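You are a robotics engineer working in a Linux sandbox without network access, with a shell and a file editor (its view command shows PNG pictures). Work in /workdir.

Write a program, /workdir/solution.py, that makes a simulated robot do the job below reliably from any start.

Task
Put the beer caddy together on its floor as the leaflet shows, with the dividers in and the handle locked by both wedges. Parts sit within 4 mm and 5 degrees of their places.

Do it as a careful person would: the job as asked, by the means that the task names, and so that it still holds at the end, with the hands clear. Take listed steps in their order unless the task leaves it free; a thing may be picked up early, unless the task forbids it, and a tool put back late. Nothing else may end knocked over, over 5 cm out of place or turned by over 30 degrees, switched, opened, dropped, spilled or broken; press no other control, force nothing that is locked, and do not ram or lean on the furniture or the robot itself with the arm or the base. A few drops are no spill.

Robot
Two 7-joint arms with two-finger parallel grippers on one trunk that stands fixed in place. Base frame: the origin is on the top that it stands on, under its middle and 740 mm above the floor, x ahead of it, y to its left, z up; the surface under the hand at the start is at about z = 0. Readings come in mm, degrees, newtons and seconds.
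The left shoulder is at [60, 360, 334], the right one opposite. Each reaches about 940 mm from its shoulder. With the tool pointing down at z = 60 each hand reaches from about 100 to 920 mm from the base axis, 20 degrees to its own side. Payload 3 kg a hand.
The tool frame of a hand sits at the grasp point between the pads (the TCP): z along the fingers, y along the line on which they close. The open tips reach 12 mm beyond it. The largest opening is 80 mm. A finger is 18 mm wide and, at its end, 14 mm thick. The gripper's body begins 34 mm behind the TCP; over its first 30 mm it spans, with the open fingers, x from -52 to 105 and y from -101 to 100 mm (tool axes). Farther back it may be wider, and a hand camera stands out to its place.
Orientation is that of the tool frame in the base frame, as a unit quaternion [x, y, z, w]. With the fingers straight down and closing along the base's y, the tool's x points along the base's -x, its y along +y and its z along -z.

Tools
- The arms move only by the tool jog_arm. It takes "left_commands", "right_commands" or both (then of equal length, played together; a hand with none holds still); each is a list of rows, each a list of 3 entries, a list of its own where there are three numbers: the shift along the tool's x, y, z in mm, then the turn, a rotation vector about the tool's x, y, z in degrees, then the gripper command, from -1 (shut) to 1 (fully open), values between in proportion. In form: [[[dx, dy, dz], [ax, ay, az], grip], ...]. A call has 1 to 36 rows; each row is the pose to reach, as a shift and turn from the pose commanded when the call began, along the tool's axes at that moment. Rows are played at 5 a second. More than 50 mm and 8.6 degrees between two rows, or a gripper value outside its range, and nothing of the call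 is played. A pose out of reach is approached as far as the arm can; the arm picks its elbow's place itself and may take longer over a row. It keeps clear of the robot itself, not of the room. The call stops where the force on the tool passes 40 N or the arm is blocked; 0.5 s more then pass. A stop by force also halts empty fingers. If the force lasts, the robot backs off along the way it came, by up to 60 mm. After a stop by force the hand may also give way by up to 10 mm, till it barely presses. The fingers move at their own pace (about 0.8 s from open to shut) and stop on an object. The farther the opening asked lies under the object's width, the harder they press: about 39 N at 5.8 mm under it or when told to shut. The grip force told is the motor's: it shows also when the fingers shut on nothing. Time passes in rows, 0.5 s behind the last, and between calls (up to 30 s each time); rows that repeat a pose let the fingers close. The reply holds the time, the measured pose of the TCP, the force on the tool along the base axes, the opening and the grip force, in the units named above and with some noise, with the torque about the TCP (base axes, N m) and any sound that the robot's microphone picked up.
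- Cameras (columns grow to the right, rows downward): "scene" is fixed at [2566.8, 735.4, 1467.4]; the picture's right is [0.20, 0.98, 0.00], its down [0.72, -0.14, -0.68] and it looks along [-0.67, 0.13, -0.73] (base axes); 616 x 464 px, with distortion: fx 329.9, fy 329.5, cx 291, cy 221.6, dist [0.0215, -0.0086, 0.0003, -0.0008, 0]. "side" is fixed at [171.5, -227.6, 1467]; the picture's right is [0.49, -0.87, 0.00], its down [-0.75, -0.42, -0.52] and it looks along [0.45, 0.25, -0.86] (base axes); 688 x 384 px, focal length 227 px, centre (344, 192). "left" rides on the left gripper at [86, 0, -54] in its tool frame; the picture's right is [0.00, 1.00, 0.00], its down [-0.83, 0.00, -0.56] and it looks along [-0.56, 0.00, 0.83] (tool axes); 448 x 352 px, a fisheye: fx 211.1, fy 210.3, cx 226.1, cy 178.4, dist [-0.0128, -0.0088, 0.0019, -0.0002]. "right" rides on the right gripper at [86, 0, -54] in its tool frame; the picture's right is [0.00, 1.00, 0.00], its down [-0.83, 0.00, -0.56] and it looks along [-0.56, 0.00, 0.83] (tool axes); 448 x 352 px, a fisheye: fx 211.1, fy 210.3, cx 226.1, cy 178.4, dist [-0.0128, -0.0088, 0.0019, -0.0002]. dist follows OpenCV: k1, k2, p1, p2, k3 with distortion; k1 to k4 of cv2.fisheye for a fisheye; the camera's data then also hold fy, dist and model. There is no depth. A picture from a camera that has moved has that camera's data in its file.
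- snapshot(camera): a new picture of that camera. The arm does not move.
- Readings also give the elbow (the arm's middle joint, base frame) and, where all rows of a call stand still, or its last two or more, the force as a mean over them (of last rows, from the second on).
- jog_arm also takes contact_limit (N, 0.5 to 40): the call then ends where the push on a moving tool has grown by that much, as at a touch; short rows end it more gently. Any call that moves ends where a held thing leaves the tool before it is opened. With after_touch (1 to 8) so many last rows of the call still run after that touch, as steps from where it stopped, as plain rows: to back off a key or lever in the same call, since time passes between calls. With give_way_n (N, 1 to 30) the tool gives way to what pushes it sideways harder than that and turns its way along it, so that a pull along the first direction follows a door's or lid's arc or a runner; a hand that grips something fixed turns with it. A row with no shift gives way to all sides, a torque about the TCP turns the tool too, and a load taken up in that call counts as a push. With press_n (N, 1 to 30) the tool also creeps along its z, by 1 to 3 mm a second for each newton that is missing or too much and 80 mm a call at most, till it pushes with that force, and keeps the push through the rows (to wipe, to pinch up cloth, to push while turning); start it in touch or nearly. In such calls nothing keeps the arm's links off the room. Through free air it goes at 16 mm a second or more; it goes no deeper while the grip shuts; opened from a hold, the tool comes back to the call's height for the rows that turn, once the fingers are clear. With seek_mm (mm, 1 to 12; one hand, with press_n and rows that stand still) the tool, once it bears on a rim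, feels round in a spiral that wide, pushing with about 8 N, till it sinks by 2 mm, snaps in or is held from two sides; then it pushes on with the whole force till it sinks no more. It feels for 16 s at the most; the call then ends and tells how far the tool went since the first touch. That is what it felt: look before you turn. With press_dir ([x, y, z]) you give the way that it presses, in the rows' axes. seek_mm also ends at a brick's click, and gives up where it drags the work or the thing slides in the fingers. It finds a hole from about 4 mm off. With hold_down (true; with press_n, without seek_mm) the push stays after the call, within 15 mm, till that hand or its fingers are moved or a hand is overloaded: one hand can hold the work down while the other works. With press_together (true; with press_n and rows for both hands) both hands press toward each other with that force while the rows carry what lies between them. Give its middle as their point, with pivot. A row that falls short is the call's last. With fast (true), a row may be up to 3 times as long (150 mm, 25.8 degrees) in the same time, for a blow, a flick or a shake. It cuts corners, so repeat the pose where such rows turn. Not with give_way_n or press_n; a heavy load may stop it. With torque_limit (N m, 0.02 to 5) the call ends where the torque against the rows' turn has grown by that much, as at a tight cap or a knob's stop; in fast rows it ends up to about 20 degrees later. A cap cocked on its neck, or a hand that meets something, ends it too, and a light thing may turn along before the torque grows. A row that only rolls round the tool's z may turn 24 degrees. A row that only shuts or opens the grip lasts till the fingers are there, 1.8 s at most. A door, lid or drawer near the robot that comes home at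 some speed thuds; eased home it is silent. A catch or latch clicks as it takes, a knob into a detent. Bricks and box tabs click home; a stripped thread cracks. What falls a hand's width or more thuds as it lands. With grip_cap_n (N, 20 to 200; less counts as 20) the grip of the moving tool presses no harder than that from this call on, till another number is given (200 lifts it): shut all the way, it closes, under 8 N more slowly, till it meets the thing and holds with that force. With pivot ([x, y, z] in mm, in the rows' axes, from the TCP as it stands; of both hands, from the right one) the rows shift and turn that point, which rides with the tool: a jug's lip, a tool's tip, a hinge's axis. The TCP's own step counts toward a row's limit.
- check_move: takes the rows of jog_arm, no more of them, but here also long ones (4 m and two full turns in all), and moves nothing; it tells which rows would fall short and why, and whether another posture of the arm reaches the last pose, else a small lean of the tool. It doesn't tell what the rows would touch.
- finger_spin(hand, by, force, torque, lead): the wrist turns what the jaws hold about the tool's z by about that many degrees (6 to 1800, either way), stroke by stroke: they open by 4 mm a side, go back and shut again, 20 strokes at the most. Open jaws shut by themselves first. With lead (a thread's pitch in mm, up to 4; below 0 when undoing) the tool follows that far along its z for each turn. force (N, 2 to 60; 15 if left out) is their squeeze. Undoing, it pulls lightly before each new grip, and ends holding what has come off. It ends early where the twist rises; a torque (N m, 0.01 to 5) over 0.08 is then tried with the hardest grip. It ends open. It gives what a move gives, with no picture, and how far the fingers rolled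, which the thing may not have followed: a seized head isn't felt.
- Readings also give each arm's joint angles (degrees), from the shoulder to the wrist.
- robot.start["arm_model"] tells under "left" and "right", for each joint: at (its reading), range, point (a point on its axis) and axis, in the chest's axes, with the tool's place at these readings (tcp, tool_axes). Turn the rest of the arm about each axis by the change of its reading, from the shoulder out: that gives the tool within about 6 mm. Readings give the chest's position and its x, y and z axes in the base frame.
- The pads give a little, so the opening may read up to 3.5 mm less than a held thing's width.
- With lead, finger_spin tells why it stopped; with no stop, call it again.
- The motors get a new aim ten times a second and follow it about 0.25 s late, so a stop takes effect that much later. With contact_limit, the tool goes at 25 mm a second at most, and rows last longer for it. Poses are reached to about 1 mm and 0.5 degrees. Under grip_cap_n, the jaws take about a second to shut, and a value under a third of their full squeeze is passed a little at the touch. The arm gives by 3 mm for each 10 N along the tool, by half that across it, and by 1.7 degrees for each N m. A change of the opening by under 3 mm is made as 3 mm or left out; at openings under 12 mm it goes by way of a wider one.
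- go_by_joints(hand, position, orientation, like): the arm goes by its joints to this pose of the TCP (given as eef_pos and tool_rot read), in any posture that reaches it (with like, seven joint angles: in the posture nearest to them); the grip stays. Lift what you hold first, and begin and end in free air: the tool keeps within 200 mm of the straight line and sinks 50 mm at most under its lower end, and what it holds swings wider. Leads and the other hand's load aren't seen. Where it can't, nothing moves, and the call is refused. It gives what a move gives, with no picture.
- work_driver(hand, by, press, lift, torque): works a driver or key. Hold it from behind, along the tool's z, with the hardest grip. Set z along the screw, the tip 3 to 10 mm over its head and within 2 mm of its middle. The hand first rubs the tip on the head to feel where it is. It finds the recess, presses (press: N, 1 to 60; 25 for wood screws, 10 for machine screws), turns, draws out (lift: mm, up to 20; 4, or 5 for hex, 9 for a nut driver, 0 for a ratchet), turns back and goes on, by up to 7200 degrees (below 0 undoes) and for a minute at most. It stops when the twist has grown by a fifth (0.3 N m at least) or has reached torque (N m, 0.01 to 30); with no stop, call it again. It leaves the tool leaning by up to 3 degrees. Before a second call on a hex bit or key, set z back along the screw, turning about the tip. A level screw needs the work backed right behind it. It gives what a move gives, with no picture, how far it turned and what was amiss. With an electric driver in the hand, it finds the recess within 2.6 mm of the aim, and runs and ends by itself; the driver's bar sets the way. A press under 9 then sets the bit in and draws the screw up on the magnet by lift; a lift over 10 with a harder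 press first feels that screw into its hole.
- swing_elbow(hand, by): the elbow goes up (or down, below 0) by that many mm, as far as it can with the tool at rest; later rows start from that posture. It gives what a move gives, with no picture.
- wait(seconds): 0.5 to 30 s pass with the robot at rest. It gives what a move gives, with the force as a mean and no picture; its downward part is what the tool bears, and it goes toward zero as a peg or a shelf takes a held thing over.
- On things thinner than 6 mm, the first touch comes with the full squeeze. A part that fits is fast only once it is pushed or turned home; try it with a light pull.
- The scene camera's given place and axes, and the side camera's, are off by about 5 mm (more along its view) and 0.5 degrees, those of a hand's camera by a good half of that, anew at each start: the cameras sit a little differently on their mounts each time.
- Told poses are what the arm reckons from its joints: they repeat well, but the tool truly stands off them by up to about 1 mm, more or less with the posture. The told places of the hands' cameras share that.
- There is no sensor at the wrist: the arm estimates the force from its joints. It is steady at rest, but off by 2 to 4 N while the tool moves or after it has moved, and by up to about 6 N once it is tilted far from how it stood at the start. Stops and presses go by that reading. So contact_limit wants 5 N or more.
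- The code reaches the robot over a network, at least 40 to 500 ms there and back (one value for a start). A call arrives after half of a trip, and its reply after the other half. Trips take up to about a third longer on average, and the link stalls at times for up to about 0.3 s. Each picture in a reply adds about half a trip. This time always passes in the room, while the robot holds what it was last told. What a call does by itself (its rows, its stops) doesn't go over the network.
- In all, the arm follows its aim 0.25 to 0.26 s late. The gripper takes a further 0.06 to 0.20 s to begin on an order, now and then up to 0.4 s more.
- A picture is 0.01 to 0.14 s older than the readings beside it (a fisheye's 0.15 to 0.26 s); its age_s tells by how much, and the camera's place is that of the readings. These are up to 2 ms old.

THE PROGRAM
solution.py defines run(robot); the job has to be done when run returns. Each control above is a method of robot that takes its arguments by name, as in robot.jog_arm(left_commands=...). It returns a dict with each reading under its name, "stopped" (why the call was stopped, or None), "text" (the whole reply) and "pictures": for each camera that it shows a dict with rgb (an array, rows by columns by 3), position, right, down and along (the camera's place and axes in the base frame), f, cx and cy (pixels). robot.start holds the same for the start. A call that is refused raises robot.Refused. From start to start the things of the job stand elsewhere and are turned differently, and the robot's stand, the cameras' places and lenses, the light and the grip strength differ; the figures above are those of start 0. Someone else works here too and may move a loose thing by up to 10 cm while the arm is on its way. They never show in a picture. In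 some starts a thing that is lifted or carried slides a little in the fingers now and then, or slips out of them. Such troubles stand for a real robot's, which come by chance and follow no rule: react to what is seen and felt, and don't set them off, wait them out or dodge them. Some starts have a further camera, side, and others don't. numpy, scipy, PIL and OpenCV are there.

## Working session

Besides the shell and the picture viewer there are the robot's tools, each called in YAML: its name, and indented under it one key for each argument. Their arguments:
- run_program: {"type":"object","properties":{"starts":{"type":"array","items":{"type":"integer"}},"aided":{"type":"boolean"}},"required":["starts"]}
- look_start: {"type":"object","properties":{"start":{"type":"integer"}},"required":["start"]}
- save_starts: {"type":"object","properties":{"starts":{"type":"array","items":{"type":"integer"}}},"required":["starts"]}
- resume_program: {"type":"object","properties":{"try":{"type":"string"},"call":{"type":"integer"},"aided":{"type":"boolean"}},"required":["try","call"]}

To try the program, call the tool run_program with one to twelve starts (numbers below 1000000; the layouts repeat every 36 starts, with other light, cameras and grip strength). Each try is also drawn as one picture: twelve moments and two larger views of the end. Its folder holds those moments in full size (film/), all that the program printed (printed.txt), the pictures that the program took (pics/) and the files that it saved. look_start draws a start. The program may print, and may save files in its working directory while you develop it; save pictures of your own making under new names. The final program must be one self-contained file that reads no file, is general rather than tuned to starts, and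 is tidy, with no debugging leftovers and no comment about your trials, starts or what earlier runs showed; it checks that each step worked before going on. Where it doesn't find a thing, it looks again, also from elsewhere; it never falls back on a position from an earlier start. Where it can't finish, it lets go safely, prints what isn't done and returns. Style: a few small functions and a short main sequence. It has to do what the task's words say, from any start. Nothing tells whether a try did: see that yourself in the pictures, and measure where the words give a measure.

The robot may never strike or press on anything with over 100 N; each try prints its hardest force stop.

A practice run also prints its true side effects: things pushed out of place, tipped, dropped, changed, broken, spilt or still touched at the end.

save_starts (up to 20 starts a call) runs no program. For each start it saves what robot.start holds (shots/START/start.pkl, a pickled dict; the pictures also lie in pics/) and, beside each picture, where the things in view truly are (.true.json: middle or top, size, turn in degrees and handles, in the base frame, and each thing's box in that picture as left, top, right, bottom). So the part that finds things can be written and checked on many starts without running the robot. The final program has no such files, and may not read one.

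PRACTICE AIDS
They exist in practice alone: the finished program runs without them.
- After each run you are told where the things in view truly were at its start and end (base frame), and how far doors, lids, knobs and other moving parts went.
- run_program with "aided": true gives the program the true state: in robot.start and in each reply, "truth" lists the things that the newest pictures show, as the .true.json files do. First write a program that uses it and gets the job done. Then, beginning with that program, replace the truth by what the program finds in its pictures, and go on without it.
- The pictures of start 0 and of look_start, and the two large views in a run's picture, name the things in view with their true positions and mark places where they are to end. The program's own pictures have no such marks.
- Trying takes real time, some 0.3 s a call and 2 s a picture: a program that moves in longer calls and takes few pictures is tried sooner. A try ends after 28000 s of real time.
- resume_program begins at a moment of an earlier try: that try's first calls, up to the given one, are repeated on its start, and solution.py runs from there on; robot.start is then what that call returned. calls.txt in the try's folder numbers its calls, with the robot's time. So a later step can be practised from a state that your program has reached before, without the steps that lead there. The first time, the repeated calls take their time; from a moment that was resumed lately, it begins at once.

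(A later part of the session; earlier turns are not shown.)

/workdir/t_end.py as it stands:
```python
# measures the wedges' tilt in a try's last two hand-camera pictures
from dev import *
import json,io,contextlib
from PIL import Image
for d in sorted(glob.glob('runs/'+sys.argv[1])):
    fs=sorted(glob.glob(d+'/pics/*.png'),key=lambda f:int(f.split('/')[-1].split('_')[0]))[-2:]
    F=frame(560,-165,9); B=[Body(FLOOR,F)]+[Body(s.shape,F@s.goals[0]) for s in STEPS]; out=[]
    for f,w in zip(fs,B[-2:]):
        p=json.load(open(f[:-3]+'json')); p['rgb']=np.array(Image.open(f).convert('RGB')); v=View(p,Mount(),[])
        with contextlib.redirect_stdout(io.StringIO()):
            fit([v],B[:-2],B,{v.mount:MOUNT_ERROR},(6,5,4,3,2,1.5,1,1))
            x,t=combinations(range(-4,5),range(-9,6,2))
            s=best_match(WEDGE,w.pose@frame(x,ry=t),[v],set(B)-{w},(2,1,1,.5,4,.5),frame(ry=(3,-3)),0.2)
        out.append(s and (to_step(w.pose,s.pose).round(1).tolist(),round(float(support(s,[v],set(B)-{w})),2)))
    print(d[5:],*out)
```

```bash
cd /workdir && sed -n 1180,1580p solution.py
```

```text
        loose = {arm.mount: MOUNT_ERROR for arm in self.arms} | {body: resting(body) for body in bodies}
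        self.floor.pose = frame(*self.floor.place[:2], rz=to_step(np.eye(4), self.floor.pose)[5]) @ stances(FLOOR)[0]
        loose[self.floor] = (8, 8, 0.1, 0.02, 0.02, 2)
        fit(views, bodies, self.scene, loose, (5, 4, 3, 2, 1.5))
        fit(views, bodies, self.scene, loose | {view: ARM_ERROR for view in views}, (1.5, 1, 1))

    def lacking(self, shape):
        return KIT[shape] - sum(body.shape is shape for body in self.scene)

    def search(self, views, shapes):
        """Adds to the scene what it still lacks of these shapes."""
        search = Search(views, self.floor.place + (10, -45, 0), (400, 260), self.built[1:])
        fallen, least = self.left.failures > 0, 0.5 - 0.02 * self.left.failures
        for shape in filter(self.lacking, shapes):
            self.scene += search.find(shape, stances(shape, fallen), self.scene, self.lacking(shape), least)

    def tour(self, sights, lowest):
        """Pictures of points that are given in the axes of the caddy's floor, taken from above that height."""
        views = []
        for arm in self.arms:
            for sight in sights[arm.side]:
                if arm.face(self.floor.pose, *sight, lowest):
                    views += self.look(arm)
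            arm.park()
        return views

    def survey(self):
        views = self.find_floor()
        self.right.park()
        for sights, lowest, shapes in ((FROM_ABOVE, 330, (LEAFLET, PANEL)), (FROM_NEAR, 130, KIT)):
            views += self.tour(sights, lowest)
            self.calibrate(views)
            self.search(views, shapes)
        self.calibrate(views)

    def lined_up(self, views):
        """The views, with the arms' small errors taken out by a fit to the caddy."""
        fit(views, self.built, self.scene, {view: ARM_ERROR for view in views}, (2, 1.5, 1))
        return views

    def look_again(self):
        """Searches for the loose things that are not clearly where they were; one found nowhere else may have stayed."""
        views, doubts = self.lined_up(self.tour(FROM_ABOVE, 330)), {}
        for body in [body for body in self.scene if body not in self.built]:
            if support(body, views, self.scene) < 0.8:
                fit(views, [body], self.scene, {body: (2, 2, 0.3, 0.1, 0.1, 1)}, (2, 1))
            doubts[body] = (0.78 if body.shape in (SLAT, HANDLE) else 0.4) - support(body, views, self.scene)
            if doubts[body] > 0:
                self.scene.remove(body)
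        self.search(views, [shape for shape in KIT if shape is not WEDGE])
        if any(map(self.lacking, KIT)):
            self.search(views + self.lined_up(self.tour(BY_THE_ENDS, 130)), KIT)
        for body in sorted(doubts, key=doubts.get):
            if 0 < doubts[body] < 0.2 and self.lacking(body.shape):
                self.scene.append(body)

    def puts(self, step, part, arms, choice=None):
        """The holds with which the arms can put the part in."""
        goals = self.floor.pose @ step.goals
        return best(hold for arm, goal in product(arms, goals) for hold in holds(arm, part, goal, step.stops, choice))

    def choose(self, step):
        """The best hold for picking up a part for the step, rather not where the fingers have missed before."""
        parts = [body for body in self.scene if body.shape is step.shape and body not in self.built]
        if not parts:
            raise Trouble(f"no {step.name} is in sight")
        puts, plans = self.puts(step, parts[0], self.arms), []
        picks = (pick._replace(cost=pick.cost + 6 * sum(apart(miss, pick.pose @ pick.grasp)[0] < 30 for miss in self.misses))
                 for part, arm in product(parts, self.arms)
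                 for pick in holds(arm, part, part.pose, choice=FALLEN if part.fallen else None))
        for pick in best(picks):
            if not puts or plans and pick.cost + puts[0].cost > plans[0].cost:
                break
            costs = [cost for cost, _ in next_grasps(pick.arm, squared(pick.grasp), puts)]
            plans = best(plans + [pick._replace(cost=pick.cost + min(costs, default=np.inf))])
        if not plans or plans[0].cost == np.inf:
            raise Trouble(f"no {step.name} can be gripped")
        return plans[0]

    def look_close(self, arm, part):
        """The pose of a resting part, as the hand that is about to take it sees it."""
        swing = 100 / part.shape.high[0]
        y, yaw = combinations(range(-9, 10), swing * np.arange(-4, 4.1, 0.8))
        views, others, spread = self.look(arm), set(self.scene) - {part}, (swing / 3, 1, 0.3, 0.5, 0.1, swing)
        seen = best_match(part.shape, part.pose[None], views, others, spread, least=-1)
        seen = bettered(seen, part.pose @ frame(y=y, rz=yaw), views, others, spread)
        seen = right_way_round(seen, views, others, spread)
        unclear, moved = support(seen, views, others) < 0.4 - 0.03 * arm.failures, norm(seen.place - part.place) > 6
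        if unclear or moved and not arm.failures:
            raise Trouble("the part is no longer where it was seen")
        return seen.pose

    def pick(self, hold):
        arm, part = hold.arm, hold.part
        arm.travel(hold.joints[0], hold.joints)
        self.source = part.pose = self.look_close(arm, part)
        self.grab(arm, part, FLIP @ hold.grasp if apart(hold.pose, part.pose)[1] > 90 else hold.grasp)
        on_its_side = part.shape is HANDLE and arm.width < 2 * HANDLE.half + 0.4
        arm.grip = inv(squared(inv(self.source) @ arm.aim)) @ frame(rx=90 * on_its_side)
        arm.move(LIFT @ arm.aim, stride=6)
        return arm

    def grab(self, arm, part, grasp):
        """Shuts the fingers on a part; if their tips meet a rack on the last few mm, they take it that much higher."""
        arm.opening, tool = gape(part.shape, grasp), part.pose @ grasp
        arm.move(tool @ BACK)
        if not arm.move(tool, contact_limit=10):
            arm.move(arm.aim @ frame(z=-1.5))
        if apart(tool, arm.aim)[0] < 11:
            arm.fingers(0)
            if 1 < arm.width < width(part.shape, grasp) + 20:
                return arm.hold(part)
        self.misses.append(tool)
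        self.let_go(arm, part)
        raise Trouble("the fingers missed the part")

    def let_go(self, arm, part, *way):
        arm.fingers(gape(part.shape, inv(part.pose) @ arm.tool))
        arm.move(*way or [arm.aim @ BACK], stride=12)
        arm.fingers(WIDE)

    def watch(self, arm):
        """Pictures from both hands, squared with the caddy; notes how its boards lean and where its handle lies."""
        views = self.look(arm, arm.other)
        loose = {view: ARM_ERROR for view in views}
        for body, home in self.homes.items():
            if body.shape is HANDLE:
                loose[body] = (1, 0.3, 0.1, 0.05, 0.05, 0.1)
            else:
                settle_lean(body, home, views, self.scene)
        fit(views, self.built, self.scene, loose, (3, 2, 1.5, 1))
        return views

    def measure(self, arm, doubt=0.0):
        """Finds out how the load lies in the hand; with more doubt it takes more to believe that it has slid."""
        part, views, grasp = arm.load, self.watch(arm), squared(inv(arm.grip))
        part.pose, closing, others = arm.tool @ inv(grasp), np.abs(grasp[:3, 1]), set(self.scene) - {part}
        play, firm = np.r_[1, 1, 1, 0.05 + closing], np.r_[0.25 + 0.75 * closing, 0.05 + 0.15 * closing]
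        slid = Body(part.shape, part.pose)
        fit(views, [part], others, {part: firm}, (2, 1.5, 1))
        fit(views, [slid], others, {slid: play}, (4, 3, 2, 1.5, 1))
        if support(slid, views, others) < 0.7:
            x, z, turn = combinations(range(-24, 25, 3), range(-24, 25, 3), both(*range(0, 90 if arm.failures else 19, 3)))
            grips = np.r_[frame(x, 0, z, ry=turn) @ inv(grasp), inv(grasp) @ frame(x=range(-100, 101, 2))]
            grips = grips[part.shape.distance(inv(grips)[:, :3, 3]) < 11]
            slid = bettered(slid, arm.tool @ grips, views, others, play)
            slid = slid if doubt else right_way_round(slid, views, others, play)
        if lead(slid, part, views, others) > doubt:
            part.pose = slid.pose
        fit(views, self.built + [part], self.scene, {part: firm} | {view: ARM_ERROR for view in views}, (1, 1))
        if support(part, views, others) < 0.33:
            raise Trouble("the part in the hand is not to be made out")
        arm.hold(part)

    def hand_over(self, giver, step):
        """Passes the load to the other hand, unless it is found to have slid; gives the arm that then holds it."""
        taker, part = giver.other, giver.load
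        choices = next_grasps(giver, inv(giver.grip), self.puts(step, part, self.arms))
        centre = self.floor.place + (-60, 70, 430)
        ways = ((grasp, pair) for _, grasp in choices if grasp is not None for pair in meetings(giver, grasp, centre))
        for grasp, postures in ways:
            giver.travel(postures[0])
            expected = part.pose
            taker.face(expected, *FACE_ON, rolls=range(0, 360, 90))
            self.measure(giver)
            if max(apart(expected, part.pose)) > 5:
                return giver
            taker.travel(postures[1])
            self.grab(taker, part, grasp)
            self.let_go(giver, part)
            giver.park()
            return taker
        raise Trouble("the part cannot be handed over")

    def carry(self, arm, step):
        """Brings the load to the start of its way in, with a grip that suits; gives that hold."""
        for _ in range(5):
            puts = self.puts(step, arm.load, [arm], as_held(arm))
            if not puts:
                arm = self.hand_over(arm, step)
                continue
            arm.grip = inv(puts[0].grasp)
            arm.travel(puts[0].joints[0], puts[0].joints)
            arm.other.face(puts[0].pose, *step.watch, avoid=puts[0].joints)
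            self.measure(arm)
            if max(apart(puts[0].grasp, inv(arm.grip))) < 5:
                return puts[0]
        raise Trouble("no grip on the part lets it go in")

    def sways(self):
        """How far the end panels lean along the caddy, at the height of the handle."""
        return [(panel.pose - home)[:3] @ (0, 0, 109.5, 1) @ self.floor.pose[:3, 0]
                for panel, home in self.homes.items() if panel.shape is PANEL]

    def seat(self, put):
        """The part's goal; that of a wedge moves with the panel and the handle beside it."""
        if put.part.shape is not WEDGE:
            return put.pose
        panel, handle = (to_step(put.pose, body.pose @ inv(home) @ put.pose) for body, home in self.homes.items()
                         if body.shape is not WEDGE and body.distance(put.pose[:3, 3]) < 40)
        return put.pose @ frame((panel[0] + handle[0]) / 2, handle[1])

    def advance(self, put, before, stop, way):
        """Takes the load from one stop to the next; where it catches, it is drawn back and aimed a little aside."""
        arm, part = put.arm, put.part
        for nudge in frame(*(NUDGES * (1 - np.abs(way))).T):
            start, end = tools = self.seat(put) @ nudge @ [before, stop] @ inv(arm.grip)
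            if apart(put.grasp, inv(arm.grip))[1] > 12 or arm.collides(tools, self.built):
                break
            arm.move(start, stride=3)
            arm.move(end, stride=max(2, apart(before, stop)[0] / 10), contact_limit=8)
            self.measure(arm, doubt=0.17)
            lag = short_of(part, self.seat(put) @ stop, way)
            if lag < CAUGHT[part.shape] and np.abs(self.sways()).max(initial=0) < 14:
                return
            arm.move(start, stride=5)
        raise Trouble("the part does not go in")

    def insert(self, put, step):
        """Takes the load along the step's stops and lets go; if it does not go in, it is taken out again."""
        arm, part, back = put.arm, put.part, [put.arm.aim]
        try:
            for before, stop in zip(step.stops, step.stops[1:]):
                if part.shape is HANDLE and apart(before, stop)[0] > 100:
                    arm.other.face(put.pose, *FAR_HOLE, avoid=put.joints)
                self.advance(put, before, stop, way_back(step.stops))
                back.insert(0, arm.aim)
        except Trouble:
            in_both_holes = part.shape is HANDLE and apart(put.pose, part.pose)[0] < 26
            if arm.load and not in_both_holes:
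                arm.move(*back, stride=5)
                raise
        if part.shape is HANDLE:
            arm.move(self.along(max(self.sways(), key=abs, default=0)) @ arm.aim, arm.aim, stride=2, contact_limit=8)
        self.let_go(arm, part, *[] if part.shape is HANDLE else back[-2:])

    def along(self, shift):
        """A shift along the caddy."""
        return frame(*shift * self.floor.pose[:3, 0])

    def check(self, put, way):
        """How far short of its place a part has come to rest."""
        part, views, goal = put.part, self.watch(put.arm), self.seat(put)
        rises = frame(*np.outer(way, np.arange(max(short_of(part, goal, way), 0) + 3)))
        settle_lean(part, goal, views, self.scene)
        settle_on(part, part.pose @ rises, views, self.scene)
        fit(views, [part], self.scene, {part: (1,) * 6}, (1.5, 1, 1))
        return short_of(part, goal, way) if support(part, views, self.scene) > 0.36 else np.inf

    def press(self, put):
        """Pushes a part down with the tips of the shut fingers; True if they feel it at its place."""
        arm, part, goal = put.arm, put.part, self.seat(put)
        found = holds(arm, part, goal, frame(z=(70, 0)), PRESSES[part.shape], shut=True)
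        if not found:
            raise Trouble("there is no room to push the part home")
        arm.fingers(0)
        arm.travel(found[0].joints[0], found[0].joints)
        start, over = arm.aim, goal @ found[0].grasp
        arm.move(frame(z=-14) @ over, stride=3, contact_limit=12)
        depth = over[2, 3] - arm.tool[2, 3] - Body(part.shape, goal).distance(placed(over, hand_skin(0))).min()
        part.pose = frame(z=-depth) @ goal
        arm.move(start)
        arm.fingers(WIDE)
        return abs(depth) < 3

    def right_divider(self):
        """Sets the long divider upright if it has come to lean in its groove while nothing crosses it yet."""
        divider, step = self.built[-1], next(step for step in STEPS if step.shape is LONG)
        for _ in range(4):
            if divider.shape is not LONG or apart(self.homes[divider], divider.pose)[1] < 4:
                return
            hold = come_to(self.puts(step, divider, self.arms))
            divider.pose, way = hold.pose, hold.pose @ step.stops[:2] @ hold.grasp
            hold.arm.move(*way)
            self.grab(hold.arm, divider, hold.grasp)
            self.let_go(hold.arm, divider, *way[::-1])
            self.watch(hold.arm)

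    def place(self, step):
        if step.shape is SHORT:
            self.right_divider()
        if step.shape is WEDGE:
            self.centre_handle()
        arm = next((arm for arm in self.arms if arm.load), None) or self.pick(self.choose(step))
        put = self.carry(arm, step)
        self.insert(put, step)
        proud = step.shape is not HANDLE and self.check(put, way_back(step.stops)) > 3
        if (proud or step.shape is WEDGE) and not self.press(put):
            raise Trouble("the part is not at its place")
        if step is not LAY_READY:
            self.homes[put.part] = put.pose
            self.built.append(put.part)

    def view_ends(self, sight):
        """Pictures of both ends of the handle, one from each hand."""
        for arm, end in zip(self.arms, self.floor.pose @ frame(z=243, rz=(180, 0))):
            arm.face(end, *sight)
        return self.watch(self.left)

    def centre_handle(self):
        """Slides the handle to the middle, in swings that die away, so that it draws the end panels upright."""
        handle = next(body for body in self.built if body.shape is HANDLE)
        for slack in (3.5, 4, 5, 6):
            views = self.view_ends(HANDLE_END)
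            settle_on(handle, handle.pose @ frame(x=both(*np.arange(0, 10, 0.7))), views, self.scene)
            off = to_step(self.homes[handle], handle.pose)[0]
            if np.abs([1.7 * off, *self.sways()]).max() < slack:
                return
            hold = come_to(hold for arm in self.arms for hold in holds(arm, handle, handle.pose, choice=MIDDLE))
            self.grab(hold.arm, handle, hold.grasp)
            hold.arm.load, middle = None, self.along(-off) @ hold.arm.aim
            hold.arm.move(*(self.along(shift) @ middle for shift in SWINGS), stride=3, contact_limit=10)
            hold.arm.move(middle, stride=2)
            self.let_go(hold.arm, handle)
            handle.pose = self.homes[handle]
        raise Trouble("the handle does not stay in the middle")

    def shove(self, wedge, depth):
        """Pushes the foot of a wedge's head toward its panel, with the side of the shut fingertips."""
        stops = frame((24, 16, -depth), 0, (50, 0, 0))
        hold = come_to(hold for arm in self.arms for hold in holds(arm, wedge, self.homes[wedge], stops, BESIDE, shut=True))
        above, beside, against = hold.pose @ stops @ hold.grasp
        hold.arm.fingers(0)
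        if hold.arm.move(beside, contact_limit=8):
            hold.arm.move(against, stride=1, contact_limit=8)
        hold.arm.move(above, stride=8)
        hold.arm.fingers(WIDE)

    def askew(self, wedge, views):
        """By how many mm or degrees a wedge is off its place."""
        (x, tilt), others = combinations(range(-4, 5), range(-9, 4, 2)), set(self.scene) - {wedge}
        seen = best_match(WEDGE, wedge.pose @ frame(x, ry=tilt), views, others, WEDGE_PLAY, frame(ry=(3, -3)), 0.35)
        return max(apart(wedge.pose, seen.pose)) if seen else np.inf

    def right_wedges(self):
        """Sets the wedges flat against the panels, which lean away within their play till the last, short shove."""
        wedges, last = self.built[-2:], SHORT_SHOVE
        for slack in (3.3, 3.6, 4):
            for wedge, depth in zip(wedges * 2, (LONG_SHOVE, LONG_SHOVE, last)):
                self.shove(wedge, depth)
            views = self.view_ends(WEDGE_SIDE)
            first, second = (self.askew(wedge, views) for wedge in wedges)
            if max(first, second) < slack:
                return
            last += 0.5 if first > second else -0.5
        raise Trouble("a wedge does not stand straight")

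    def retry(self, action, *details):
        """Does the action; after a trouble it clears the empty hands away, looks again and tries anew."""
        for failures in range(7):
            self.left.failures = self.right.failures = failures
            try:
                if failures:
                    self.withdraw()
                    if self.floor and not (self.left.load or self.right.load):
                        self.look_again()
                return action(*details)
            except Trouble as trouble:
                print(f"Setback: {trouble}.")
                last = trouble
        raise last

    def withdraw(self):
        for arm in [arm for arm in self.arms if not arm.load]:
            arm.fingers(max(arm.opening, 25))
            arm.make_way()
            arm.fingers(WIDE)

    def set_down(self):
        """Puts a part that is still in a hand back where it came from, or else down where it is."""
        for arm in [arm for arm in self.arms if arm.load]:
            part = arm.load
            with suppress(Trouble):
                for hold in holds(arm, part, self.source, frame(z=(60, 0)), as_held(arm))[:1]:
                    arm.travel(hold.joints[0], hold.joints)
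            with suppress(Trouble):
                arm.move(frame(z=-part.skin[:, 2].min()) @ arm.aim, contact_limit=6)
            self.let_go(arm, part)

    def mount(self, step):
        """Does a step; a handle that no hand can push all the way in is left to be centred from its middle."""
        if step.shape is HANDLE and not self.puts(step, Body(HANDLE, None), self.arms):
            step = step._replace(stops=step.stops[:-1])
        self.retry(self.place, step)


def run(robot):
    job, to_do = Job(robot), list(STEPS)
    try:
        job.retry(job.survey)
        job.mount(LAY_READY)
        while to_do:
            job.mount(to_do[0])
            to_do.pop(0)
        job.retry(job.right_wedges)
    except (Trouble, robot.Refused) as trouble:
        undone = [step.name for step in to_do] + ["setting the wedges straight"]
        print(f"Stopped because {trouble}. Not done: {', '.join(undone)}.")
    for action in (job.set_down, job.withdraw):
        with suppress(Trouble, robot.Refused):
            action()
```

```bash
cd /workdir && ls runs | tail -14; for d in runs/030*; do echo "== $d"; cat $d/printed.txt 2>/dev/null | head -20; done; python t_end.py '030*' 2>&1 | tail -30
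```

```text
029_start7
029_start9
030_start78
030_start79
030_start80
030_start81
030_start82
030_start83
030_start84
030_start85
030_start86
030_start87
030_start88
030_start89
== runs/030_start78
== runs/030_start79
Setback: the part does not go in.
== runs/030_start80
== runs/030_start81
== runs/030_start82
== runs/030_start83
Setback: the fingers missed the part.
== runs/030_start84
Setback: the part slipped out of the fingers.
Setback: the part does not go in.
Setback: the part does not go in.
Setback: the part does not go in.
Setback: the part does not go in.
Setback: the part does not go in.
== runs/030_start85
== runs/030_start86
== runs/030_start87
== runs/030_start88
== runs/030_start89
Setback: the part slipped out of the fingers.
030_start78 ([0.2, -0.8, 0.7, 0.1, -1.6, -0.1], 0.79) ([0.6, -0.1, 0.4, 0.0, -1.1, -0.1], 0.83)
030_start79 ([0.1, -0.2, 0.8, -0.0, 0.0, -0.0], 0.76) ([-0.4, -0.1, -1.5, 0.0, -2.0, -0.0], 0.7)
030_start80 ([0.2, -0.1, 0.4, 0.1, -1.3, -0.1], 0.74) ([0.4, -0.2, 0.6, -0.0, -0.9, -0.0], 0.77)
030_start81 ([0.1, -0.2, 0.5, 0.1, -0.8, -0.1], 0.83) ([0.6, -0.3, -1.0, 0.1, -0.3, -0.1], 0.73)
030_start82 ([-0.0, -0.7, 0.2, 0.0, -1.5, -0.1], 0.84) ([0.8, -0.4, -1.2, 0.0, -2.3, 0.0], 0.65)
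030_start83 ([0.3, -0.3, 0.2, 0.1, -1.5, -0.1], 0.88) ([0.2, -0.1, -0.8, 0.1, 0.2, -0.0], 0.71)
030_start84 ([0.3, -0.3, 0.7, 0.1, -1.0, -0.1], 0.86) ([0.5, -0.2, 0.3, 0.0, -1.4, -0.0], 0.78)
030_start85 ([-0.6, 0.3, 0.5, 0.0, -0.4, -0.0], 0.69) ([-0.6, -0.1, 0.1, 0.1, -0.4, -0.0], 0.76)
030_start86 ([0.4, -0.5, 0.8, 0.0, -1.6, -0.1], 0.76) ([0.7, -0.3, -1.4, 0.0, -0.7, -0.1], 0.8)
030_start87 ([0.1, -0.4, 0.5, 0.1, -1.1, -0.1], 0.84) ([0.9, 0.1, -1.3, -0.0, -2.6, -0.0], 0.85)
030_start88 ([0.3, -0.1, 0.2, 0.1, -1.6, -0.1], 0.81) ([1.0, 0.1, -1.1, 0.1, -1.8, -0.1], 0.74)
030_start89 ([-0.7, 0.2, -0.1, 0.0, -0.7, -0.0], 0.64) ([0.2, 0.0, -0.8, 0.0, 0.2, 0.0], 0.77)
```

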